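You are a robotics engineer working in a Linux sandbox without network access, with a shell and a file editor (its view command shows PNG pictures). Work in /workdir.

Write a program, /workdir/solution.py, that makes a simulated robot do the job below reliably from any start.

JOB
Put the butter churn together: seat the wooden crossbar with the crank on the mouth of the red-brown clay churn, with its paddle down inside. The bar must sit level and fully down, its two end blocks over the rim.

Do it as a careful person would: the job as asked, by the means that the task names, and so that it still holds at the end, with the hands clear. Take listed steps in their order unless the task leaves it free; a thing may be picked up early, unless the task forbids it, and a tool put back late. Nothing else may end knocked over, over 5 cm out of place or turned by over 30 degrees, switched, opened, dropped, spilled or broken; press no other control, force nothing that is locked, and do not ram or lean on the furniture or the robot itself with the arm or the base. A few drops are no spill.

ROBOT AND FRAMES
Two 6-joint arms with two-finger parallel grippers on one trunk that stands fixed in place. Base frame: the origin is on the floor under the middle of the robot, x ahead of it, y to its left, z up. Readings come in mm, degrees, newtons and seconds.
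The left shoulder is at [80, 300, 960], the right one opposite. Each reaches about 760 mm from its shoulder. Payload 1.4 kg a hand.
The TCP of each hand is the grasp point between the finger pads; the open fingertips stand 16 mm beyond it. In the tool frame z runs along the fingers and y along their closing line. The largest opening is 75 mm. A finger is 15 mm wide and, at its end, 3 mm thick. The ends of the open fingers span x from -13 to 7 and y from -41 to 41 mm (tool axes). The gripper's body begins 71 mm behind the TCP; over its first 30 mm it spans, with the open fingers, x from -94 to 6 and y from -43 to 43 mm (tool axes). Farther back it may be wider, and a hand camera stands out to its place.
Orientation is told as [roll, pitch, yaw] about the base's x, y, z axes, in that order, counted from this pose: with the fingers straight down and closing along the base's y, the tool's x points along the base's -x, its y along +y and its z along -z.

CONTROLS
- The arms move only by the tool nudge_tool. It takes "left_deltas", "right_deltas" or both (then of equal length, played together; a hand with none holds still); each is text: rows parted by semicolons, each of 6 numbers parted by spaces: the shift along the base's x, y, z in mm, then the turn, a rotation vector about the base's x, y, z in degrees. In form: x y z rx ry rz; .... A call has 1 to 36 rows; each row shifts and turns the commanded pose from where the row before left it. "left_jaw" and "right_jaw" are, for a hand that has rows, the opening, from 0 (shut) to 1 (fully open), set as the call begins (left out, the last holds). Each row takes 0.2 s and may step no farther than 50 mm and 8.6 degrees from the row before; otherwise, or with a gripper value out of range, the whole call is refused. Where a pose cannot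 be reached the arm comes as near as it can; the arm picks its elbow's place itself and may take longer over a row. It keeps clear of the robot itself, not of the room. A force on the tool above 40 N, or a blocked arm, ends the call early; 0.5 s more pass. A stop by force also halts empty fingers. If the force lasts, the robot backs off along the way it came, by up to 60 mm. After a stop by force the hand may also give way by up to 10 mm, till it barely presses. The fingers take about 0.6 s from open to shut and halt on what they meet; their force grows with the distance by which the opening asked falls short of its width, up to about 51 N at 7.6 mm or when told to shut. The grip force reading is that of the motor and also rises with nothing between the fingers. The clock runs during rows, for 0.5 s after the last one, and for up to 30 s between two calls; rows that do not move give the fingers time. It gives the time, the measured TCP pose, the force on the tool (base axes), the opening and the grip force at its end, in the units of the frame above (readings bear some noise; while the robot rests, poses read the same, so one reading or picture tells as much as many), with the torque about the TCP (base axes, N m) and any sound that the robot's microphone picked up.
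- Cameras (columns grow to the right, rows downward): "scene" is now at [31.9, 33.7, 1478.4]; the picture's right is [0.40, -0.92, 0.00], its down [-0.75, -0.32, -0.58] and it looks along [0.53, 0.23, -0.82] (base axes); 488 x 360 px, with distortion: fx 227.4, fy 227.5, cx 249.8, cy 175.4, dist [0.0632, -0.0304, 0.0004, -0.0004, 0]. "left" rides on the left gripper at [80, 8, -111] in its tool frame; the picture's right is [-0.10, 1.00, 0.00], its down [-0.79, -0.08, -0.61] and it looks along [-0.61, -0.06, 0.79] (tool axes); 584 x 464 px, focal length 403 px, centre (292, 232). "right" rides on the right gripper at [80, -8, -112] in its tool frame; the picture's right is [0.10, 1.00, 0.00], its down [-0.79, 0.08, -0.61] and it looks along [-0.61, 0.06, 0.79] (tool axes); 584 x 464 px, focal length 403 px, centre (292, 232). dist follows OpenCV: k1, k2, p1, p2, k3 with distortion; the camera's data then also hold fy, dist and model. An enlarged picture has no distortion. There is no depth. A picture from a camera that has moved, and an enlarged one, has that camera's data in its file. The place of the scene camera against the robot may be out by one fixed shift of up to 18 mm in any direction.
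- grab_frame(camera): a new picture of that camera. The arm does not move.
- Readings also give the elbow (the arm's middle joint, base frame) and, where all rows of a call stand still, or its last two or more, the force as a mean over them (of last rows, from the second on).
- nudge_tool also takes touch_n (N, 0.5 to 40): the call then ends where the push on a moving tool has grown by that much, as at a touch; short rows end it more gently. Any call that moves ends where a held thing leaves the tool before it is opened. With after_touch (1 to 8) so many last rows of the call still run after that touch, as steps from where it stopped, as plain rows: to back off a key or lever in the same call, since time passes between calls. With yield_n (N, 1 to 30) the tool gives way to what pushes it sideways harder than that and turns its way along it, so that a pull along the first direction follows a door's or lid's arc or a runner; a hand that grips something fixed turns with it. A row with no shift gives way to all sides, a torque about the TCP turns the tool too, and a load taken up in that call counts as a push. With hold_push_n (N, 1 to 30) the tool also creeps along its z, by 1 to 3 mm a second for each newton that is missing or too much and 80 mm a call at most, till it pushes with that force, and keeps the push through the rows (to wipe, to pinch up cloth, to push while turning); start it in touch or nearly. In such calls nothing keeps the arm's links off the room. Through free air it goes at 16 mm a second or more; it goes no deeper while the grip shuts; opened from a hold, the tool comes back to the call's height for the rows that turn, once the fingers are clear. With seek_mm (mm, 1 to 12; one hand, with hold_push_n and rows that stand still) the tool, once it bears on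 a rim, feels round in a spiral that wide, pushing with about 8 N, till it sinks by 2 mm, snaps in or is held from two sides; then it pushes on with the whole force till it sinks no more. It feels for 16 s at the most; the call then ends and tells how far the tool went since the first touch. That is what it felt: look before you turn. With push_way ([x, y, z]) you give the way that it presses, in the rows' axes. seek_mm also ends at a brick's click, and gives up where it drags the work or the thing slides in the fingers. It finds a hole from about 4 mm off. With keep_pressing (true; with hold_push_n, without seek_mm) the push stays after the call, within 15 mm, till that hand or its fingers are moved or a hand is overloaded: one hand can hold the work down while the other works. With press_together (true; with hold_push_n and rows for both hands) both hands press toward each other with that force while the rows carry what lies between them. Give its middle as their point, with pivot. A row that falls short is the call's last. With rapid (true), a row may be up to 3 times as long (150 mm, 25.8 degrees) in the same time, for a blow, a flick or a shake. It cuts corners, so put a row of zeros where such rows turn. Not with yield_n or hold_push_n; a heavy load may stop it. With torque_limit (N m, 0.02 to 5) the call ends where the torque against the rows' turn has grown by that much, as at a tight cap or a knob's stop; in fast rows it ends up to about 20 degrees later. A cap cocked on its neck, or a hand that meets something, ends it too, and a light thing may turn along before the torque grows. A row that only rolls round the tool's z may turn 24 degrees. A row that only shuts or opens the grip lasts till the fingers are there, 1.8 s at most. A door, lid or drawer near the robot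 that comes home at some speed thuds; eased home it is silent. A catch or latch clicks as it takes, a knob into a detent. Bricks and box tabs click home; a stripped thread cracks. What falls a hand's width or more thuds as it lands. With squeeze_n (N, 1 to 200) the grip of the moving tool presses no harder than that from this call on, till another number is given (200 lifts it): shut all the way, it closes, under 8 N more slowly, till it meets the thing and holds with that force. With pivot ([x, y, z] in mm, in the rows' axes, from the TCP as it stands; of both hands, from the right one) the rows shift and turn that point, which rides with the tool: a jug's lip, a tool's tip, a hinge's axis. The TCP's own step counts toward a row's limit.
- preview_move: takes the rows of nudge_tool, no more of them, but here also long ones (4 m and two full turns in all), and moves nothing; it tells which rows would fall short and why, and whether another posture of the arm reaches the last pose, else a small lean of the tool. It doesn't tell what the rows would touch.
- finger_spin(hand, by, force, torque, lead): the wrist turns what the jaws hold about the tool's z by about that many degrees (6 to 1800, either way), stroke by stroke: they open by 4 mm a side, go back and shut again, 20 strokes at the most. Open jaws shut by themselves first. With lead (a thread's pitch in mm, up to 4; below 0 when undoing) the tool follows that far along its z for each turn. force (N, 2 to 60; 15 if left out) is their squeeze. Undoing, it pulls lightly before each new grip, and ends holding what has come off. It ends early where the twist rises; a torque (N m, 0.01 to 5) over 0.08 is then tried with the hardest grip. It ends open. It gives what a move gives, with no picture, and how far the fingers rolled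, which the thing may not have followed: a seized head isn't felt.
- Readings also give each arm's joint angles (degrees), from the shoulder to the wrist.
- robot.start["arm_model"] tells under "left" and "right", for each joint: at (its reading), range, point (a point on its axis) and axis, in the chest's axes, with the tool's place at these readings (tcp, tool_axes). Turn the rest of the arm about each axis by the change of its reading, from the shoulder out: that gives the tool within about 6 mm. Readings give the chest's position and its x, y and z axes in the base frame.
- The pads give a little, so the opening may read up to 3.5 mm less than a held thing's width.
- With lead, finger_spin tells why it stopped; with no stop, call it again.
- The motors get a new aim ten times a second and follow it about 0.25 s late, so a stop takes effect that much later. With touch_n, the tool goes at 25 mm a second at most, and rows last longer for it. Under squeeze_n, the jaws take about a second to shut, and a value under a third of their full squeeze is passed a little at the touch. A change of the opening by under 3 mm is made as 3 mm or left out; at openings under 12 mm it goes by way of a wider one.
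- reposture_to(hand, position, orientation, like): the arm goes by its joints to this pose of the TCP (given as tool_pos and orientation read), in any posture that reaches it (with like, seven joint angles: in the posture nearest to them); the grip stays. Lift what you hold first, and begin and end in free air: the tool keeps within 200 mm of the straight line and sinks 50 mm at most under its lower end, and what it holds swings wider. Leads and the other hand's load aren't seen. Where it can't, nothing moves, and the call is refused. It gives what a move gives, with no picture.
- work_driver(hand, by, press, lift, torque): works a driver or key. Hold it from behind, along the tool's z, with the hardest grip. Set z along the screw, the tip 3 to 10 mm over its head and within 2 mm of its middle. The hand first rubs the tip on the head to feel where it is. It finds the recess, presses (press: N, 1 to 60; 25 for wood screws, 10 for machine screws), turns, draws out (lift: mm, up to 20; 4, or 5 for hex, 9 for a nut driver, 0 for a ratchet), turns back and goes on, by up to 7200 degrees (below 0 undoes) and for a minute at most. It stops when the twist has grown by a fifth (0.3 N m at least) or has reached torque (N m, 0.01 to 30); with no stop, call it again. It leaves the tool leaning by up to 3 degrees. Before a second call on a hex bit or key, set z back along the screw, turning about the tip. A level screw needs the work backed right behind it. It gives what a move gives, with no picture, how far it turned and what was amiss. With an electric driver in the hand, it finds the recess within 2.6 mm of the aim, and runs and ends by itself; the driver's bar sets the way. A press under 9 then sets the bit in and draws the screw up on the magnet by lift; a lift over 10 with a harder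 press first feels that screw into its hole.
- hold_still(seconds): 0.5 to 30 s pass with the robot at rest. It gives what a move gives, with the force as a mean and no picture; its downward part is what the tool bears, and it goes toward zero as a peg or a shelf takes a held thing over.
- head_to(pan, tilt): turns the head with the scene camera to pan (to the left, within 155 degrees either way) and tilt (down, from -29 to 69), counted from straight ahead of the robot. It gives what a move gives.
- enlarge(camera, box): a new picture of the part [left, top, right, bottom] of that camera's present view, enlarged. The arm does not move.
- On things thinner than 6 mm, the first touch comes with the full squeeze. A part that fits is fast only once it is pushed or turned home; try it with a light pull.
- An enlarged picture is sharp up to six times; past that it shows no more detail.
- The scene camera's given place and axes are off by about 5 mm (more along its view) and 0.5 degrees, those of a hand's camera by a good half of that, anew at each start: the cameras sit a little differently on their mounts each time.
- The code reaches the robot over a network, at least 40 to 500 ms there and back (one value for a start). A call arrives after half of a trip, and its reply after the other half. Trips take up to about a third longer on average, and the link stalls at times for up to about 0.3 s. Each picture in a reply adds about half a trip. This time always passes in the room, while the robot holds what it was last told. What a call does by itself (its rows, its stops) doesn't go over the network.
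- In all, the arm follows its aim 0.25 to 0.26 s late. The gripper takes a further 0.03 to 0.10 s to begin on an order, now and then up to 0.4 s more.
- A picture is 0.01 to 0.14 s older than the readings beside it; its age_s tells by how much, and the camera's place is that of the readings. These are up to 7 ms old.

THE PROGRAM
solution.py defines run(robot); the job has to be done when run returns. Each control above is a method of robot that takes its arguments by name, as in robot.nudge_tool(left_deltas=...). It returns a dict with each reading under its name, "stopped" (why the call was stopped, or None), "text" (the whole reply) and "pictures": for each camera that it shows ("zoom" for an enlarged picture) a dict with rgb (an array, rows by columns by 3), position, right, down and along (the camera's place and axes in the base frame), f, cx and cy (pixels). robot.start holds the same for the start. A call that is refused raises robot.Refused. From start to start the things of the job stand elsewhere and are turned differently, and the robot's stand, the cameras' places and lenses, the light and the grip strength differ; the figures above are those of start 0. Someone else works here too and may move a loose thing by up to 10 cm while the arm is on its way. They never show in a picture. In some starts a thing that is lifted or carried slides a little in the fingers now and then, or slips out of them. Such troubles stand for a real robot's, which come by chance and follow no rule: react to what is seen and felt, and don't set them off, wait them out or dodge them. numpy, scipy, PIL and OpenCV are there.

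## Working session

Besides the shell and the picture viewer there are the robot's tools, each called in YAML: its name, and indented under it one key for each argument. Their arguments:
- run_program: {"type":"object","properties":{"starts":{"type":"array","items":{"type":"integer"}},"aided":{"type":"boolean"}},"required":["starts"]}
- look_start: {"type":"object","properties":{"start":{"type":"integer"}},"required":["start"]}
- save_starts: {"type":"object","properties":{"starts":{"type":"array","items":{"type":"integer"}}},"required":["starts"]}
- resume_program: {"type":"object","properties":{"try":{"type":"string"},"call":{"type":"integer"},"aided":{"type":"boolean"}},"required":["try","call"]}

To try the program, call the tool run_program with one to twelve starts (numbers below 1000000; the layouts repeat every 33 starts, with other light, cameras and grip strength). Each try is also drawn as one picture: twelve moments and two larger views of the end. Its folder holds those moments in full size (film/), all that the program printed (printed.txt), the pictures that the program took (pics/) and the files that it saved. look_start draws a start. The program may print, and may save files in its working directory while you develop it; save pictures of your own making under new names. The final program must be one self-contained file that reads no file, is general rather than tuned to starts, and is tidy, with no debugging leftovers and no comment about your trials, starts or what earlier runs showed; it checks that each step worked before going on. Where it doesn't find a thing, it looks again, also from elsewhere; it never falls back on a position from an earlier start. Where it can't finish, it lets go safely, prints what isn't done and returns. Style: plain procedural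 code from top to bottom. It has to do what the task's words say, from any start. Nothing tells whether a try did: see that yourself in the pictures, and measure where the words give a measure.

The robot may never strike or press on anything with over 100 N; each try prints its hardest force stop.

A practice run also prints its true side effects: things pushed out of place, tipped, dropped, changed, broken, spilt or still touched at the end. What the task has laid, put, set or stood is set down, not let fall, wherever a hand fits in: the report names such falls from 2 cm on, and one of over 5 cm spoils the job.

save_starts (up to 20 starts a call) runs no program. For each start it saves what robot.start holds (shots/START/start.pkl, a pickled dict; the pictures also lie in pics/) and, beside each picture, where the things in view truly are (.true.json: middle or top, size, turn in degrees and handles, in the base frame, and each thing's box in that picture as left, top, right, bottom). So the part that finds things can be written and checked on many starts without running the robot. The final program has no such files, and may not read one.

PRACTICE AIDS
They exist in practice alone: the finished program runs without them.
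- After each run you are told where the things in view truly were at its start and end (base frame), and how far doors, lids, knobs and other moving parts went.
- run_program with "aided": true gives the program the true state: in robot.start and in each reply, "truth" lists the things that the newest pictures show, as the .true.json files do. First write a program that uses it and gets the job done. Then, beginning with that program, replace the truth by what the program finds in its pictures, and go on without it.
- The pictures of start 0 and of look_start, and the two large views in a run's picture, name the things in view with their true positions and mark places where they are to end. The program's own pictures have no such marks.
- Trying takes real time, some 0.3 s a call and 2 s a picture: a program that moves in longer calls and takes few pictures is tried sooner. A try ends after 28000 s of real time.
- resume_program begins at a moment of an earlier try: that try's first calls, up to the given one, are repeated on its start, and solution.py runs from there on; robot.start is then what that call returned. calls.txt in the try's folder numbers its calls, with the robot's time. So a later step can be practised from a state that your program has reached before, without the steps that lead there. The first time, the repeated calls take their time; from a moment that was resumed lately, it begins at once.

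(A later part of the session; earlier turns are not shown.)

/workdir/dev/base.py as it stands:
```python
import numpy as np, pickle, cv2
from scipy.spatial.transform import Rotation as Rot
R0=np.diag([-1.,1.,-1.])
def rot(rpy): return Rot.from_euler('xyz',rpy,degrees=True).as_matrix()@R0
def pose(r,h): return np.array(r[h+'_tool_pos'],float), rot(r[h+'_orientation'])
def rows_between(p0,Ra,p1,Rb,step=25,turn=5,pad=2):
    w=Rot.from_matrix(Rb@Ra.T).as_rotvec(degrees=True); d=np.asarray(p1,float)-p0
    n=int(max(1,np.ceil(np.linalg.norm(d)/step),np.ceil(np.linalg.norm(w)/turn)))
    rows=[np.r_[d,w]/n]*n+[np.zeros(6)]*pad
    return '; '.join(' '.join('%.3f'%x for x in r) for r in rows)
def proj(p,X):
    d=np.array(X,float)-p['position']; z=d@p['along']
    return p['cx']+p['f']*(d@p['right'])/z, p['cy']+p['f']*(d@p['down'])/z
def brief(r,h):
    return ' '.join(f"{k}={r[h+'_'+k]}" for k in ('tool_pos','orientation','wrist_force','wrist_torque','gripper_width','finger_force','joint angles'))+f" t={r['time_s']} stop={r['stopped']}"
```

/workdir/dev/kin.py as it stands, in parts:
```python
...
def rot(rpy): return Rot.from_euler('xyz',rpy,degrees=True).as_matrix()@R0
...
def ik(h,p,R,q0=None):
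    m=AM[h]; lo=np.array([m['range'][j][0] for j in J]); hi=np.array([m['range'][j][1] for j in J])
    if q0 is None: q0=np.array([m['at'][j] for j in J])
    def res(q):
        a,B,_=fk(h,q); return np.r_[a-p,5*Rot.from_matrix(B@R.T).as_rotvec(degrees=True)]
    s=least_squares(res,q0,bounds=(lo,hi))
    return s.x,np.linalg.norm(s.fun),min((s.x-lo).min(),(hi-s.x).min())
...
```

View /workdir/pics/a.png

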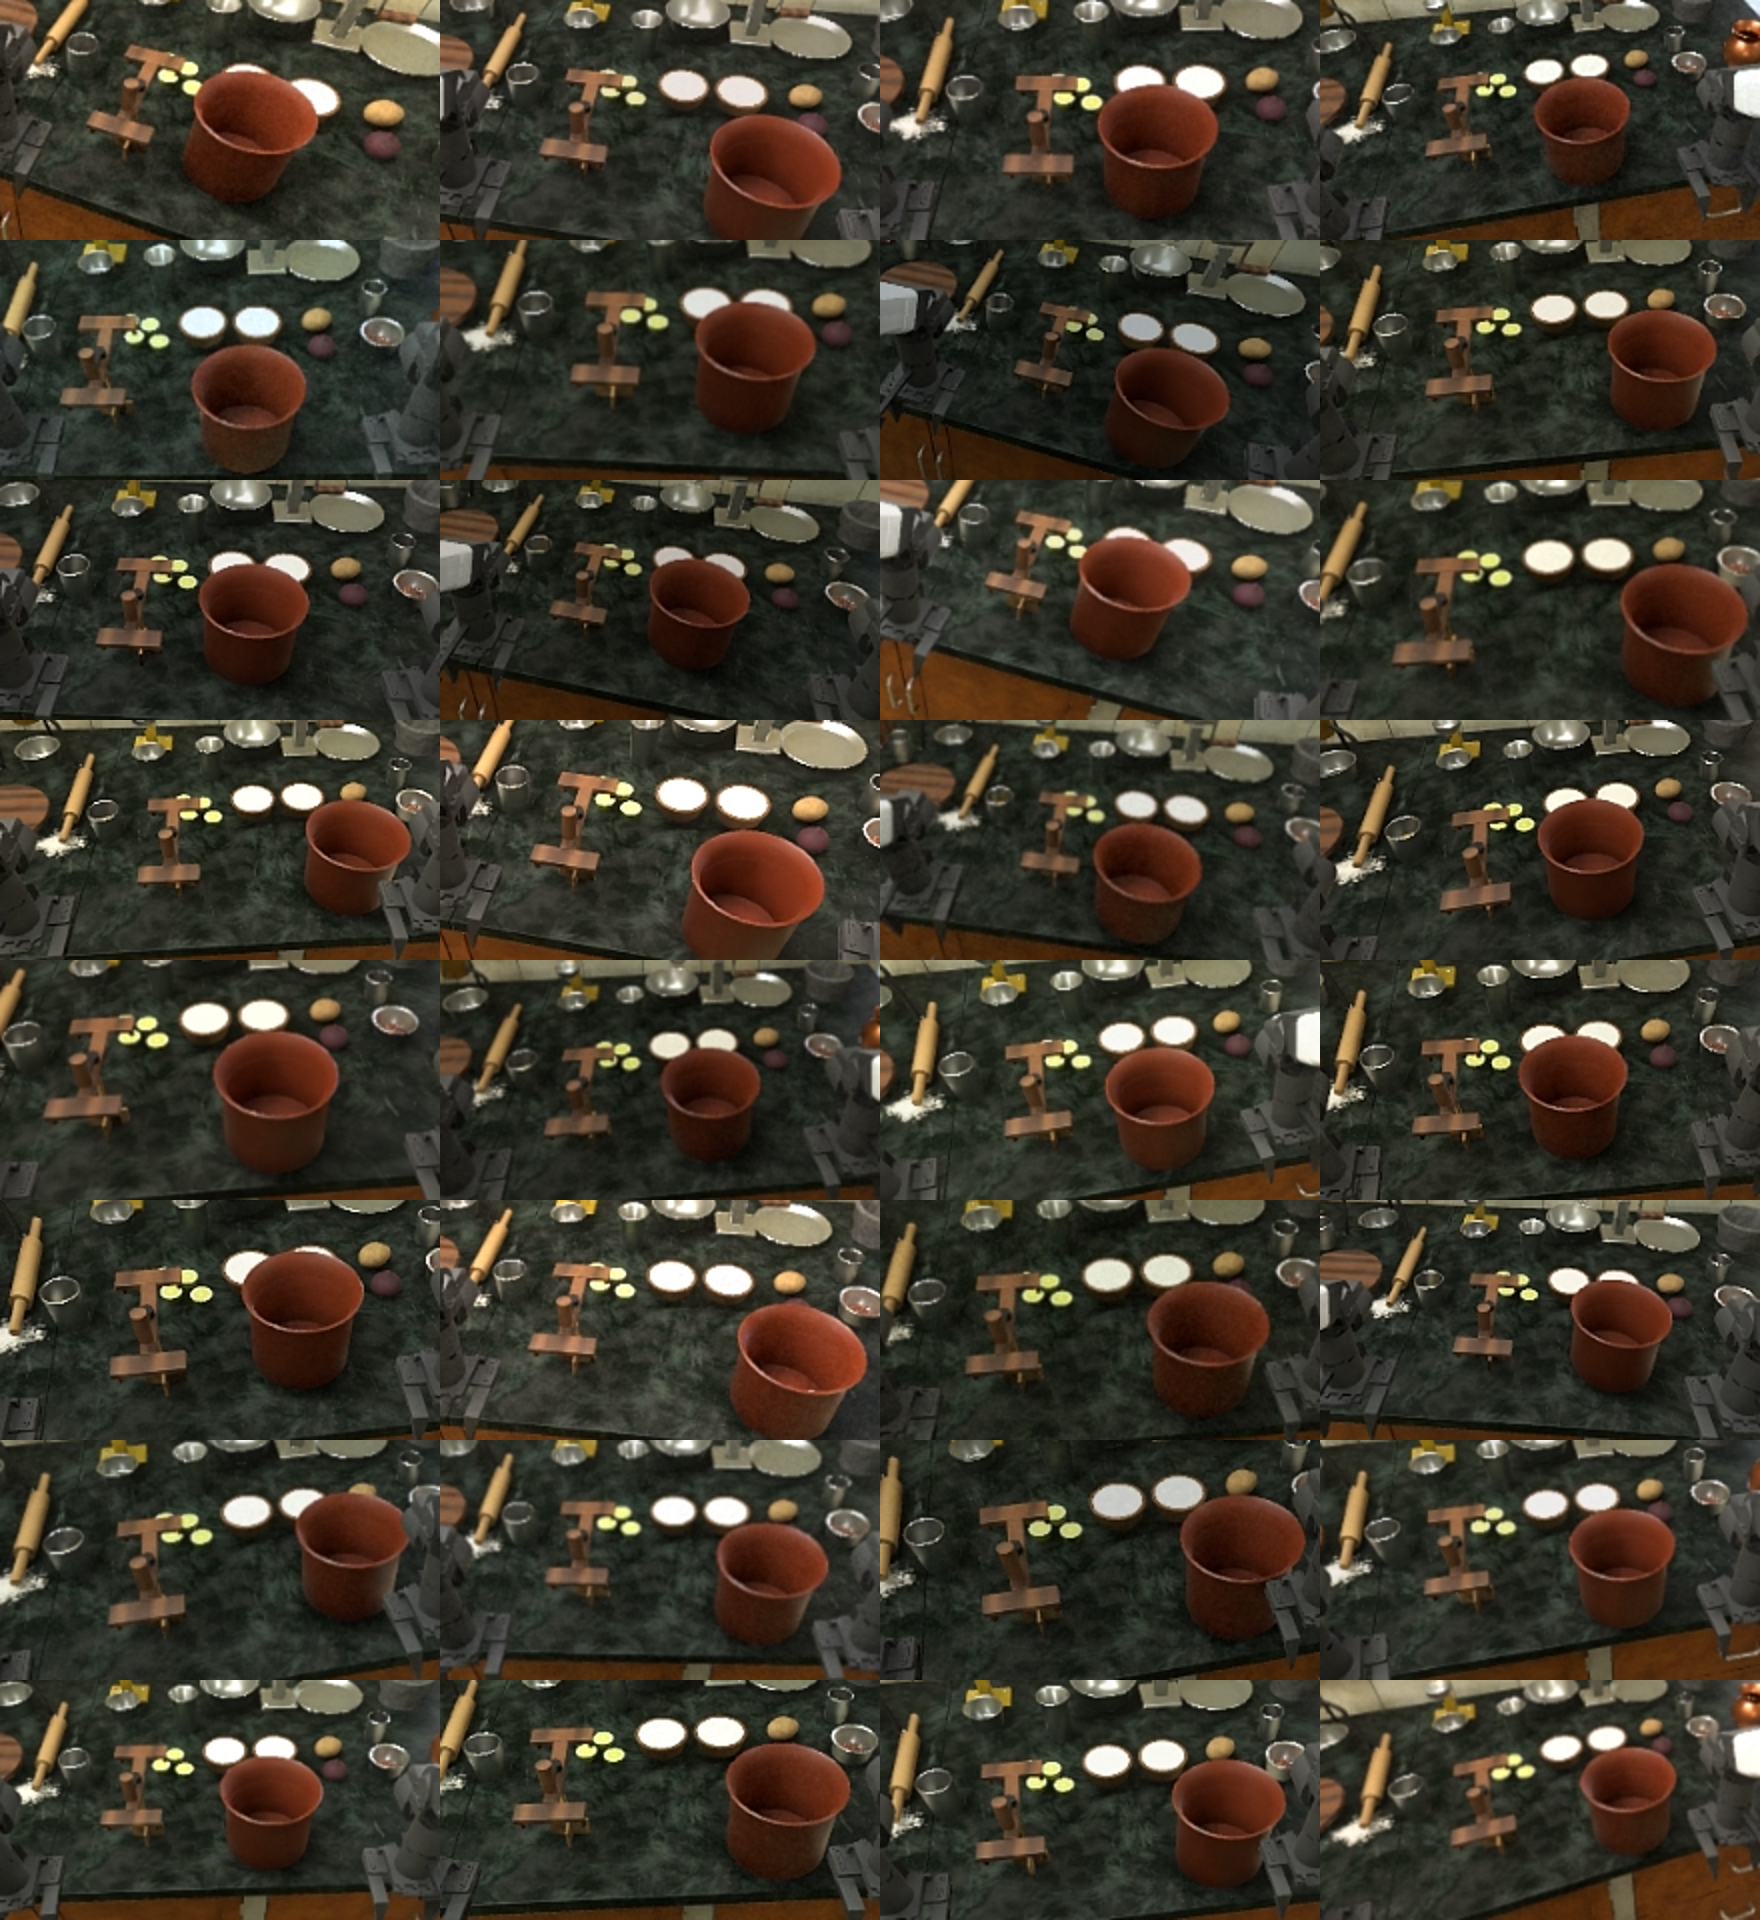

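```bash
cd /workdir; cat > dev/reach2.py <<'EOF'
import sys; sys.path.insert(0,'/workdir/dev')
from kin import *
for z in (980,1160):
  for pit in (-60,-70,-80,-90):
    print(z,pit,end=' ')
    for r in (300,350,400,450,500,600,650,700,740):
        q,e,mg=ik('left',np.array([60+r,300,z]),rot([0,pit,0]))
        print(r,q[1:4].round(0).astype(int) if e<.5 else 'X',end=' ')
    print()
EOF
python3 dev/reach2.py
cat dev/base.py > solution.py; cat >> solution.py <<'EOF'
def run(robot):
    out=[]; S={}
    truth={}
    def note(r):
        for t in r.get('truth',[]) or []:
            truth[t['name']]=t
        return r
    def tr():
        return ' | '.join(f"{k[6:]} {truth[k].get('centre')} {truth[k].get('yaw',truth[k].get('now'))} {truth[k].get('tilt',truth[k].get('handles'))}" for k in ('churn crossbar','churn crank','butter churn') if k in truth)
    r=robot.head_to(pan=0,tilt=45); S['r']=r
    r=note(robot.grab_frame(camera='scene')); sc=r['pictures']['scene']; out.append(('full',r,S['r']))
    def zoom(X,hw,tag):
        u,v=proj(sc,X); hw=hw*sc['f']/np.linalg.norm(np.array(X)-sc['position'])
        r=note(robot.enlarge(camera='scene',box=[int(u-hw*1.35),int(v-hw),int(u+hw*1.35),int(v+hw)])); out.append((tag,r,S['r']))
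        print('  ',tag,tr())
    def shot(h,tag):
        r=note(robot.grab_frame(camera=h)); out.append((tag,r,S['r'])); print('  ',tag,tr())
    def go(h,p,R,step=25,pad=2,**kw):
        r=robot.nudge_tool(**{h+'_deltas':rows_between(*pose(S['r'],h),p,R,step=step,pad=pad)},**kw); S['r']=r
        print(np.round(p),'->',brief(r,h), r.get(h+'_mean force'))
        if r['stopped'] or 'sound' in r['text']: print(r['text'])
        return r
    zoom(truth['churn crossbar']['centre'],135,'bar'); zoom(truth['butter churn']['centre'],135,'churn')
    hd=np.array(truth['churn crank']['handles'][0]); c=np.array(truth['butter churn']['centre'])
    L=np.array([60,300]);Rr=np.array([60,-300])
    ml=710-(np.linalg.norm(c[:2]-L)-57); mr=min(772-np.linalg.norm(hd[:2]-Rr),710-(np.linalg.norm(c[:2]-Rr)-46))
    h='left' if ml>mr else 'right'; B=L if h=='left' else Rr
    pit=-80 if h=='left' else -85
    def azim(p): return np.degrees(np.arctan2(p[1]-B[1],p[0]-B[0]))
    go(h,[400,B[1],1000],rot([0,-45,0]))
    psi=azim(hd); R=rot([0,pit,psi]); 
    g=hd+[0,0,-8]+R[:,2]*4
    d=np.array([np.cos(np.radians(psi)),np.sin(np.radians(psi)),0])
    go(h,np.r_[B,1000]+d*400,rot([0,-60,psi])); shot(h,'far')
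    go(h,g-d*130,rot([0,-50,psi])); shot(h,'pre50')
    go(h,g-d*100,rot([0,-65,psi])); shot(h,'pre65')
    go(h,g-d*70,R); shot(h,'pre'); zoom(truth['churn crossbar']['centre'],135,'bar')
    hd=np.array(truth['churn crank']['handles'][0]);g=hd+[0,0,-8]+R[:,2]*4
    go(h,g-d*35,R); shot(h,'pre35')
    go(h,g,R,step=10); shot(h,'at')
    r=robot.nudge_tool(**{h+'_deltas':'0 0 0 0 0 0;'*5+'0 0 0 0 0 0',h+'_jaw':0}); S['r']=r; print(brief(r,h))
    shot(h,'shut'); zoom(truth['churn crossbar']['centre'],135,'shut')
    go(h,g+[0,0,25],R,step=8); shot(h,'lift'); zoom(truth['churn crossbar']['centre'],135,'lift')
    up=g+[0,0,180]; rad=np.linalg.norm(up[:2]-B)
    if rad>660: up-=d*(rad-660)
    go(h,up,R,step=20); shot(h,'up'); zoom(truth['churn crossbar']['centre'],135,'up')
    zoom(truth['butter churn']['centre'],135,'churn')
    c=np.array(truth['butter churn']['centre'])
    p,Rm=pose(S['r'],h); off=np.array(truth['churn crossbar']['centre'])-p
    psi2=azim(c); Rz=Rot.from_euler('z',psi2-psi,degrees=True).as_matrix(); R2=Rz@R
    go(h,np.r_[c[:2],933+175]-Rz@off,R2,step=20); shot(h,'over'); zoom([c[0],c[1],1010],190,'over')
    for z in (933+100,933+45,933+42,933+25,933+15):
        p,Rm=pose(S['r'],h); e=np.r_[c[:2],z]-truth['churn crossbar']['centre']
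        go(h,p+e,R2,step=10); shot(h,f'z{z}'); zoom([c[0],c[1],940],135,f'z{z}')
    r=robot.nudge_tool(**{h+'_deltas':'0 0 0 0 0 0;'*5+'0 0 0 0 0 0',h+'_jaw':1}); S['r']=r; print(brief(r,h))
    shot(h,'open')
    p,Rm=pose(S['r'],h)
    go(h,p-R2[:,2]*100,R2,step=15); shot(h,'back'); zoom([c[0],c[1],940],135,'end')
    pickle.dump(out,open('explore.pkl','wb'))
EOF
```

```text
980 -60 300 [-36 148   8] 350 [-22 141   1] 400 [-10 132  -3] 450 [  1 122  -4] 500 [ 12 110  -2] 600 [33 80  7] 650 [47 58 16] 700 X 740 X 
980 -70 300 [-42 158  -6] 350 [-26 151 -16] 400 [-12 143 -21] 450 [ -1 133 -22] 500 [ 10 121 -21] 600 [ 30  94 -13] 650 [41 75 -7] 700 [55 50  5] 740 X 
980 -80 300 [-45 168 -22] 350 [-25 161 -36] 400 [-11 152 -42] 450 [  1 142 -43] 500 [ 11 130 -41] 600 [ 30 103 -33] 650 [ 40  87 -27] 700 [ 51  66 -18] 740 [65 41 -5] 
980 -90 300 X 350 [-17 169 -62] 400 [ -3 159 -66] 450 [  7 148 -65] 500 [ 16 136 -62] 600 [ 33 110 -52] 650 [ 42  94 -46] 700 [ 52  75 -37] 740 [ 63  55 -27] 
1160 -60 300 [-28 102  46] 350 [-19  97  42] 400 [-8 90 39] 450 [ 2 80 38] 500 [14 66 40] 600 X 650 X 700 X 740 X 
1160 -70 300 [-37 114  32] 350 [-26 110  26] 400 [-16 104  22] 450 [-6 95 20] 500 [ 5 85 20] 600 [31 50 29] 650 X 700 X 740 X 
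1160 -80 300 [-44 126  18] 350 [-33 122  11] 400 [-22 116   5] 450 [-11 109   2] 500 [ 0 99  1] 600 [23 71  6] 650 [37 49 14] 700 X 740 X 
1160 -90 300 [-50 137   3] 350 [-37 133  -6] 400 [-25 128 -13] 450 [-14 120 -17] 500 [ -3 111 -18] 600 [ 19  86 -15] 650 [32 68 -9] 700 [48 40  2] 740 X 
```

run_program:
  starts: [0,1]
  aided: true

```text
start 0: the program ran to its end; ended at 54 s after 51 calls; force stops 0; side effects: none; picture: runs/006_start0/film.png
truly, at the start (base frame, mm): churn crossbar middle [630.0, 150.0, 933.0], turned -180.0 degrees; churn crank middle [609.0, 150.0, 905.0], turned to 0.0 degrees (shut 0.0, open 360.0); butter churn middle [655.0, -36.0, 876.0], turned 105.0 degrees; linen top drawer middle [671.0, -400.0, 606.0], slid to 0.0 (shut 0.0, open 360.0); batter cup middle [799.0, 320.0, 838.0], turned 170.0 degrees; beetroot middle [800.0, -280.0, 826.0], turned -24.0 degrees; peanut bowl middle [821.0, -411.0, 821.0], turned -36.0 degrees
truly, at the end (base frame, mm): churn crossbar middle [655.0, -33.0, 947.0], turned 163.0 degrees; churn crank middle [635.0, -27.0, 918.0], turned to -0.5 degrees (shut 0.0, open 360.0); butter churn middle [655.0, -36.0, 876.0], turned 105.0 degrees; coconut half middle [850.0, -20.0, 826.0], turned -180.0 degrees; lime half middle [822.0, 78.0, 811.0], turned 123.0 degrees; coconut half middle [850.0, -140.0, 826.0], turned -180.0 degrees; batter cup middle [799.0, 320.0, 838.0], turned 170.0 degrees; beetroot middle [800.0, -280.0, 826.0], turned -24.0 degrees; lime half middle [838.0, 135.0, 811.0], turned 144.0 degrees
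truly, parts that move: churn crank turns from 0 (shut) to 360 (open) degrees: 0 at the start, -0.5 to 0 on the way, -0.5 at the end; linen top drawer slides from 0 (shut) to 360 (open) mm: 0 at the start, 0 to 0 on the way, 0 at the end
 gripper_width=22.0 finger_force=51.0 joint angles=[29.1, 29.4, 0.0, 99.0, -33.3, 95.2, 0.5] t=42.7 stop=None [-2.69, -2.05, -1.26]
   z975 crossbar [653.0, -37.0, 974.0] 163.0 4 | crank [634.0, -33.0, 944.0] 0.0 [[594.0, -16.0, 1027.0]] |  churn [655.0, -36.0, 876.0] 105.0 0
   z975 crossbar [653.0, -37.0, 974.0] 163.0 4 | crank [634.0, -33.0, 944.0] 0.0 [[594.0, -16.0, 1027.0]] |  churn [655.0, -36.0, 876.0] 105.0 0
[ 605.  -13. 1003.] -> tool_pos=[605.2, -12.8, 1005.5] orientation=[0.5, -84.8, 23.4] wrist_force=[0.3, 0.2, -0.8] wrist_torque=[0.01, 0.21, 0.05] gripper_width=22.0 finger_force=50.9 joint angles=[29.1, 31.2, 0.0, 99.6, -35.6, 95.2, 0.5] t=44.9 stop=None [1.06, 0.24, 0.62]
   z958 crossbar [655.0, -35.0, 960.0] 163.0 4 | crank [636.0, -31.0, 930.0] 0.0 [[596.0, -14.0, 1013.0]] |  churn [655.0, -36.0, 876.0] 105.0 0
   z958 crossbar [655.0, -35.0, 960.0] 163.0 4 | crank [636.0, -31.0, 930.0] 0.0 [[596.0, -14.0, 1013.0]] |  churn [655.0, -36.0, 876.0] 105.0 0
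[605. -14. 994.] -> tool_pos=[606.1, -12.9, 997.5] orientation=[2.9, -85.9, 21.2] wrist_force=[1.2, 0.6, 0.9] wrist_torque=[-0.03, 0.22, 0.02] gripper_width=22.0 finger_force=51.4 joint angles=[29.0, 32.4, 0.0, 100.9, -39.2, 94.9, 0.6] t=47.1 stop=None [0.56, 0.44, 1.89]
   z948 crossbar [656.0, -34.0, 953.0] 163.0 4 | crank [637.0, -29.0, 923.0] -0.5 [[596.0, -13.0, 1006.0]] |  churn [655.0, -36.0, 876.0] 105.0 0
   z948 crossbar [656.0, -34.0, 953.0] 164.0 4 | crank [637.0, -29.0, 923.0] -0.5 [[596.0, -13.0, 1006.0]] |  churn [655.0, -36.0, 876.0] 105.0 0
tool_pos=[609.0, -11.8, 1011.3] orientation=[18.6, -89.1, 5.4] wrist_force=[0.0, -0.2, 0.0] wrist_torque=[-0.02, 0.09, -0.01] gripper_width=75.0 finger_force=0.2 joint angles=[29.0, 32.4, 0.0, 100.9, -42.4, 94.9, 0.4] t=50.1 stop=None
   open crossbar [655.0, -33.0, 947.0] 163.0 0 | crank [635.0, -27.0, 918.0] -0.5 [[598.0, -15.0, 1003.0]] |  churn [655.0, -36.0, 876.0] 105.0 0
[ 518.  -52. 1020.] -> tool_pos=[523.1, -51.4, 1028.7] orientation=[-5.2, -86.6, 29.3] wrist_force=[3.1, 1.4, 0.0] wrist_torque=[0.03, -0.04, 0.01] gripper_width=75.0 finger_force=0.1 joint angles=[30.1, 11.7, 0.0, 123.5, -41.7, 96.0, 0.0] t=53.0 stop=None [4.46, 1.91, -0.49]
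   back crossbar [655.0, -33.0, 947.0] 163.0 0 | crank [635.0, -27.0, 918.0] -0.5 [[598.0, -15.0, 1003.0]] |  churn [655.0, -36.0, 876.0] 105.0 0
   end crossbar [655.0, -33.0, 947.0] 163.0 0 | crank [635.0, -27.0, 918.0] -0.5 [[598.0, -15.0, 1003.0]] |  churn [655.0, -36.0, 876.0] 105.0 0

start 1: the program ran to its end; ended at 65 s after 51 calls; force stops 0; side effects: none; picture: runs/006_start1/film.png
truly, at the start (base frame, mm): churn crossbar middle [630.0, 150.0, 933.0], turned -180.0 degrees; butter churn middle [574.0, -156.0, 876.0], turned 92.0 degrees; churn crank middle [609.0, 150.0, 905.0], turned to 0.0 degrees (shut 0.0, open 360.0); linen top drawer middle [671.0, -400.0, 606.0], slid to 0.0 (shut 0.0, open 360.0); batter cup middle [799.0, 320.0, 838.0], turned 170.0 degrees; beetroot middle [800.0, -280.0, 826.0], turned -24.0 degrees; peanut bowl middle [821.0, -411.0, 821.0], turned -36.0 degrees
truly, at the end (base frame, mm): churn crossbar middle [575.0, -157.0, 947.0], turned 154.0 degrees; churn crank middle [556.0, -148.0, 918.0], turned to 0.1 degrees (shut 0.0, open 360.0); butter churn middle [574.0, -156.0, 876.0], turned 92.0 degrees; batter cup middle [799.0, 320.0, 838.0], turned 170.0 degrees; beetroot middle [800.0, -280.0, 826.0], turned -24.0 degrees
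truly, parts that move: churn crank turns from 0 (shut) to 360 (open) degrees: 0 at the start, 0 to 0.1 on the way, 0.1 at the end; linen top drawer slides from 0 (shut) to 360 (open) mm: 0 at the start, 0 to 0 on the way, 0 at the end
54.7 joint angles=[22.3, 6.9, 0.0, 130.9, -43.0, 96.7, 0.7] t=51.1 stop=None [-1.48, -0.91, -0.36]
   z975 crossbar [575.0, -157.0, 975.0] 154.0 2 | crank [556.0, -149.0, 946.0] 0.1 [[519.0, -130.0, 1029.0]] |  churn [574.0, -156.0, 876.0] 92.0 0
   z975 crossbar [575.0, -157.0, 975.0] 154.0 2 | crank [556.0, -149.0, 946.0] 0.1 [[519.0, -130.0, 1029.0]] |  churn [574.0, -156.0, 876.0] 92.0 0
[ 524. -128.  999.] -> tool_pos=[524.7, -129.2, 1000.2] orientation=[1.0, -84.8, 14.6] wrist_force=[0.2, -1.1, -0.4] wrist_torque=[0.02, 0.2, -0.01] gripper_width=22.0 finger_force=53.7 joint angles=[22.4, 9.0, 0.0, 132.6, -46.3, 96.7, 0.7] t=53.9 stop=None [-0.86, -0.16, 0.86]
   z958 crossbar [574.0, -157.0, 959.0] 154.0 2 | crank [555.0, -149.0, 929.0] 0.1 [[519.0, -130.0, 1013.0]] |  churn [574.0, -156.0, 876.0] 92.0 0
   z958 crossbar [574.0, -157.0, 959.0] 154.0 2 | crank [555.0, -149.0, 929.0] 0.1 [[519.0, -130.0, 1013.0]] |  churn [574.0, -156.0, 876.0] 92.0 0
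[ 525. -128.  989.] -> tool_pos=[524.8, -128.3, 990.8] orientation=[1.8, -85.2, 13.9] wrist_force=[1.0, -0.1, 0.7] wrist_torque=[0.04, 0.26, 0.03] gripper_width=22.0 finger_force=53.8 joint angles=[22.5, 10.7, 0.0, 133.7, -49.5, 96.8, 0.7] t=56.7 stop=None [1.26, -0.12, 0.81]
   z948 crossbar [575.0, -157.0, 950.0] 154.0 2 | crank [556.0, -148.0, 920.0] 0.0 [[519.0, -130.0, 1004.0]] |  churn [574.0, -156.0, 876.0] 92.0 0
   z948 crossbar [575.0, -157.0, 950.0] 154.0 2 | crank [556.0, -148.0, 920.0] 0.0 [[519.0, -130.0, 1004.0]] |  churn [574.0, -156.0, 876.0] 92.0 0
tool_pos=[528.4, -126.6, 1006.3] orientation=[13.5, -88.9, 2.2] wrist_force=[-0.2, -0.2, -0.6] wrist_torque=[0.0, 0.13, 0.01] gripper_width=74.9 finger_force=0.0 joint angles=[22.5, 10.8, 0.0, 133.6, -53.4, 96.8, 0.4] t=60.4 stop=None
   open crossbar [575.0, -157.0, 947.0] 154.0 0 | crank [556.0, -148.0, 918.0] 0.1 [[521.0, -131.0, 1003.0]] |  churn [574.0, -156.0, 876.0] 92.0 0
[ 432. -153. 1015.] -> tool_pos=[437.3, -151.0, 1025.5] orientation=[0.3, -87.0, 15.5] wrist_force=[3.0, 1.6, -0.2] wrist_torque=[-0.01, -0.05, 0.04] gripper_width=74.9 finger_force=0.0 joint angles=[25.5, -14.1, 0.0, 150.0, -42.9, 99.8, 0.5] t=63.6 stop=None [4.15, 1.21, 0.12]
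   back crossbar [575.0, -157.0, 947.0] 154.0 0 | crank [556.0, -148.0, 918.0] 0.1 [[521.0, -131.0, 1003.0]] |  churn [574.0, -156.0, 876.0] 92.0 0
   end crossbar [575.0, -157.0, 947.0] 154.0 0 | crank [556.0, -148.0, 918.0] 0.1 [[521.0, -131.0, 1003.0]] |  churn [574.0, -156.0, 876.0] 92.0 0
```

```bash
cd /workdir; cut -c1-330 runs/006_start0/printed.txt | head -42; cat > dev/sheet.py <<'EOF'
import pickle,sys,numpy as np,cv2
from PIL import Image
o=pickle.load(open(sys.argv[1],'rb')); cam=sys.argv[2]; ims=[]
for tag,r,_ in o:
    k,p=list(r['pictures'].items())[0]
    if (cam=='zoom')!=(k=='zoom') or k=='scene': continue
    im=np.ascontiguousarray(p['rgb'] if k=='zoom' else p['rgb'][::-1,::-1])
    im=cv2.resize(im,(488,im.shape[0]*488//im.shape[1]))
    cv2.putText(im,tag,(5,20),0,.7,(0,255,255),2); ims.append(im)
while len(ims)%4: ims.append(ims[0]*0)
Image.fromarray(np.vstack([np.hstack(ims[i:i+4]) for i in range(0,len(ims),4)])).save(sys.argv[3])
EOF
python3 dev/sheet.py runs/006_start0/explore.pkl zoom pics/a.png; python3 dev/sheet.py runs/006_start0/explore.pkl hand pics/b.png
```

```text
   bar crossbar [630.0, 150.0, 933.0] -180.0 0 | crank [609.0, 150.0, 905.0] 0.0 [[570.0, 150.0, 989.0]] |  churn [655.0, -36.0, 876.0] 105.0 0
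   churn crossbar [630.0, 150.0, 933.0] -180.0 0 | crank [609.0, 150.0, 905.0] 0.0 [[570.0, 150.0, 989.0]] |  churn [655.0, -36.0, 876.0] 105.0 0
[ 400 -300 1000] -> tool_pos=[400.8, -299.7, 1000.8] orientation=[0.3, -44.6, -0.1] wrist_force=[3.6, 0.6, 2.3] wrist_torque=[0.01, 0.07, 0.01] gripper_width=75.0 finger_force=0.0 joint angles=[-0.1, -15.1, 0.0, 121.7, 28.8, 89.7, 0.1] t=5.6 stop=None [2.78, 0.57, 2.73]
[ 360.  -35. 1000.] -> tool_pos=[356.9, -39.1, 996.0] orientation=[-0.2, -59.6, 41.2] wrist_force=[-1.7, -1.1, 0.6] wrist_torque=[-0.06, 0.08, 0.04] gripper_width=75.0 finger_force=0.1 joint angles=[41.5, -11.8, 0.0, 130.0, 2.3, 90.4, 0.1] t=8.9 stop=None [-2.73, -2.69, -1.43]
   far crossbar [630.0, 150.0, 933.0] -180.0 0 | crank [609.0, 150.0, 905.0] 0.0 [[570.0, 150.0, 989.0]] |  churn [655.0, -36.0, 876.0] 105.0 0
[476.  67. 981.] -> tool_pos=[476.1, 69.8, 987.3] orientation=[-0.4, -51.6, 41.7] wrist_force=[-5.5, -4.3, -1.6] wrist_torque=[0.04, -0.01, 0.0] gripper_width=75.0 finger_force=0.1 joint angles=[41.8, 28.2, 0.0, 80.5, 19.8, 90.4, 0.0] t=11.7 stop=None [-5.87, -4.4, -2.24]
   pre50 crossbar [630.0, 150.0, 933.0] -180.0 0 | crank [609.0, 150.0, 905.0] 0.0 [[570.0, 150.0, 989.0]] |  churn [655.0, -36.0, 876.0] 105.0 0
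[498.  86. 981.] -> tool_pos=[499.1, 88.2, 982.2] orientation=[0.5, -64.5, 41.2] wrist_force=[0.9, 2.0, 1.7] wrist_torque=[0.01, 0.03, 0.0] gripper_width=75.0 finger_force=0.0 joint angles=[41.4, 28.3, 0.0, 90.9, -3.6, 89.6, 0.1] t=13.9 stop=None [2.55, 2.04, 1.84]
   pre65 crossbar [630.0, 150.0, 933.0] -180.0 0 | crank [609.0, 150.0, 905.0] 0.0 [[570.0, 150.0, 989.0]] |  churn [655.0, -36.0, 876.0] 105.0 0
[520. 106. 981.] -> tool_pos=[521.5, 106.6, 983.3] orientation=[2.8, -85.3, 38.7] wrist_force=[-0.8, 0.1, 2.0] wrist_torque=[-0.06, 0.07, -0.05] gripper_width=75.0 finger_force=0.0 joint angles=[41.3, 33.4, 0.0, 102.4, -41.1, 89.7, 0.2] t=16.4 stop=None [0.49, 0.85, 2.82]
   pre crossbar [630.0, 150.0, 933.0] -180.0 0 | crank [609.0, 150.0, 905.0] 0.0 [[570.0, 150.0, 989.0]] |  churn [655.0, -36.0, 876.0] 105.0 0
   bar crossbar [630.0, 150.0, 933.0] -180.0 0 | crank [609.0, 150.0, 905.0] 0.0 [[570.0, 150.0, 989.0]] |  churn [655.0, -36.0, 876.0] 105.0 0
[547. 129. 981.] -> tool_pos=[544.4, 127.2, 979.3] orientation=[0.3, -85.2, 41.2] wrist_force=[-3.9, -3.8, 0.1] wrist_torque=[0.05, -0.06, -0.01] gripper_width=75.0 finger_force=0.0 joint angles=[41.4, 39.6, 0.0, 92.5, -37.3, 89.9, 0.0] t=18.6 stop=None [-5.61, -4.8, 0.7]
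   pre35 crossbar [630.0, 150.0, 933.0] -180.0 0 | crank [609.0, 150.0, 905.0] 0.0 [[570.0, 150.0, 989.0]] |  churn [655.0, -36.0, 876.0] 105.0 0
[573. 153. 981.] -> tool_pos=[573.0, 153.5, 980.1] orientation=[0.3, -85.1, 41.2] wrist_force=[-6.1, -5.0, -0.3] wrist_torque=[0.07, -0.04, -0.01] gripper_width=75.0 finger_force=0.1 joint angles=[41.5, 47.5, 0.0, 78.0, -30.6, 89.9, 0.0] t=20.9 stop=None [-7.34, -5.72, 0.44]
   at crossbar [630.0, 150.0, 933.0] -180.0 0 | crank [609.0, 150.0, 905.0] 0.0 [[570.0, 150.0, 989.0]] |  churn [655.0, -36.0, 876.0] 105.0 0
tool_pos=[573.1, 154.0, 980.1] orientation=[1.1, -84.7, 40.5] wrist_force=[-4.0, -2.2, 0.4] wrist_torque=[0.01, 0.05, -0.04] gripper_width=22.0 finger_force=50.8 joint angles=[41.5, 47.6, 0.0, 77.5, -29.8, 89.8, 0.1] t=23.8 stop=None
   shut crossbar [627.0, 154.0, 935.0] -179.0 4 | crank [607.0, 152.0, 905.0] 0.0 [[564.0, 156.0, 988.0]] |  churn [655.0, -36.0, 876.0] 105.0 0
   shut crossbar [627.0, 154.0, 935.0] -179.0 4 | crank [607.0, 152.0, 905.0] 0.0 [[564.0, 156.0, 988.0]] |  churn [655.0, -36.0, 876.0] 105.0 0
[ 573.  153. 1006.] -> tool_pos=[573.0, 153.5, 982.9] orientation=[0.9, -83.4, 40.7] wrist_force=[1.0, 1.1, -3.5] wrist_torque=[0.26, -0.18, 0.05] gripper_width=22.0 finger_force=51.4 joint angles=[41.4, 47.2, 0.0, 76.3, -26.8, 89.9, 0.1] t=26.4 stop=None [1.73, 2.02, -4.02]
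   lift crossbar [626.0, 153.0, 936.0] -179.0 5 | crank [605.0, 150.0, 906.0] 0.0 [[564.0, 156.0, 990.0]] |  churn [655.0, -36.0, 876.0] 105.0 0
   lift crossbar [626.0, 153.0, 936.0] -179.0 5 | crank [605.0, 150.0, 906.0] 0.0 [[564.0, 156.0, 990.0]] |  churn [655.0, -36.0, 876.0] 105.0 0
[ 555.  137. 1161.] -> tool_pos=[557.0, 136.1, 1139.6] orientation=[0.1, -80.4, 41.1] wrist_force=[-2.9, -2.2, -5.6] wrist_torque=[0.09, 0.06, 0.03] gripper_width=22.0 finger_force=50.8 joint angles=[41.3, 39.0, 0.0, 51.5, 9.1, 90.1, 0.0] t=30.1 stop=None [-5.61, -5.21, -6.45]
   up crossbar [608.0, 133.0, 1090.0] -180.0 6 | crank [586.0, 130.0, 1061.0] 0.0 [[548.0, 139.0, 1146.0]] |  churn [655.0, -36.0, 876.0] 105.0 0
   up crossbar [608.0, 133.0, 1090.0] -180.0 6 | crank [586.0, 130.0, 1061.0] 0.0 [[548.0, 139.0, 1146.0]] |  churn [655.0, -36.0, 876.0] 105.0 0
   churn crossbar [608.0, 133.0, 1090.0] -180.0 6 | crank [586.0, 130.0, 1061.0] 0.0 [[548.0, 139.0, 1146.0]] |  churn [655.0, -36.0, 876.0] 105.0 0
[ 607.  -18. 1158.] -> tool_pos=[609.5, -16.1, 1152.0] orientation=[-5.5, -83.8, 29.5] wrist_force=[5.8, 3.9, 0.5] wrist_torque=[0.0, 0.18, 0.03] gripper_width=22.0 finger_force=51.1 joint angles=[28.5, 25.5, 0.0, 72.9, -2.2, 94.6, -0.1] t=33.9 stop=None [8.32, 4.79, 0.89]
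   over crossbar [658.0, -37.0, 1106.0] 163.0 5 | crank [638.0, -33.0, 1076.0] 0.0 [[599.0, -15.0, 1159.0]] |  churn [655.0, -36.0, 876.0] 105.0 0
   over crossbar [658.0, -37.0, 1106.0] 163.0 5 | crank [638.0, -33.0, 1076.0] 0.0 [[599.0, -15.0, 1159.0]] |  churn [655.0, -36.0, 876.0] 105.0 0
[ 606.  -15. 1079.] -> tool_pos=[603.2, -18.8, 1086.5] orientation=[-0.1, -85.6, 23.7] wrist_force=[3.0, 2.3, -0.9] wrist_torque=[0.01, 0.19, -0.01] gripper_width=22.0 finger_force=50.7 joint angles=[28.7, 24.4, 0.0, 91.1, -21.1, 95.1, 0.4] t=37.3 stop=None [4.16, 2.63, -0.21]
   z1033 crossbar [653.0, -41.0, 1042.0] 163.0 4 | crank [634.0, -36.0, 1012.0] 0.0 [[594.0, -19.0, 1094.0]] |  churn [655.0, -36.0, 876.0] 105.0 0
   z1033 crossbar [653.0, -41.0, 1041.0] 163.0 4 | crank [634.0, -36.0, 1012.0] 0.0 [[594.0, -19.0, 1094.0]] |  churn [655.0, -36.0, 876.0] 105.0 0
[ 605.  -14. 1024.] -> tool_pos=[601.8, -16.1, 1032.8] orientation=[0.0, -86.0, 23.8] wrist_force=[-2.1, -0.9, -0.7] wrist_torque=[0.03, 0.1, 0.03] gripper_width=22.0 finger_force=51.5 joint angles=[29.0, 28.0, 0.0, 99.0, -32.9, 95.2, 0.4] t=40.5 stop=None [-0.73, -0.79, -0.81]
   z978 crossbar [653.0, -38.0, 988.0] 163.0 4 | crank [634.0, -34.0, 958.0] 0.0 [[593.0, -17.0, 1040.0]] |  churn [655.0, -36.0, 876.0] 105.0 0
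   z978 crossbar [653.0, -38.0, 988.0] 163.0 4 | crank [634.0, -34.0, 958.0] 0.0 [[593.0, -17.0, 1040.0]] |  churn [655.0, -36.0, 876.0] 105.0 0
[ 604.  -14. 1020.] -> tool_pos=[603.3, -14.3, 1019.4] orientation=[0.6, -84.9, 23.3] wrist_force=[-0.8, -0.7, -1.0] wrist_torque=[-0.03, 0.13, 0.04] gripper_width=22.0 finger_force=51.0 joint angles=[29.1, 29.4, 0.0, 99.0, -33.3, 95.2, 0.5] t=42.7 stop=None [-2.69, -2.05, -1.26]
   z975 crossbar [653.0, -37.0, 974.0] 163.0 4 | crank [634.0, -33.0, 944.0] 0.0 [[594.0, -16.0, 1027.0]] |  churn [655.0, -36.0, 876.0] 105.0 0
   z975 crossbar [653.0, -37.0, 974.0] 163.0 4 | crank [634.0, -33.0, 944.0] 0.0 [[594.0, -16.0, 1027.0]] |  churn [655.0, -36.0, 876.0] 105.0 0
[ 605.  -13. 1003.] -> tool_pos=[605.2, -12.8, 1005.5] orientation=[0.5, -84.8, 23.4] wrist_force=[0.3, 0.2, -0.8] wrist_torque=[0.01, 0.21, 0.05] gripper_width=22.0 finger_force=50.9 joint angles=[29.1, 31.2, 0.0, 99.6, -35.6, 95.2, 0.5] t=44.9 stop=None [1.06, 0.24, 0.62]
   z958 crossbar [655.0, -35.0, 960.0] 163.0 4 | crank [636.0, -31.0, 930.0] 0.0 [[596.0, -14.0, 1013.0]] |  churn [655.0, -36.0, 876.0] 105.0 0
   z958 crossbar [655.0, -35.0, 960.0] 163.0 4 | crank [636.0, -31.0, 930.0] 0.0 [[596.0, -14.0, 1013.0]] |  churn [655.0, -36.0, 876.0] 105.0 0
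[605. -14. 994.] -> tool_pos=[606.1, -12.9, 997.5] orientation=[2.9, -85.9, 21.2] wrist_force=[1.2, 0.6, 0.9] wrist_torque=[-0.03, 0.22, 0.02] gripper_width=22.0 finger_force=51.4 joint angles=[29.0, 32.4, 0.0, 100.9, -39.2, 94.9, 0.6] t=47.1 stop=None [0.56, 0.44, 1.89]
```

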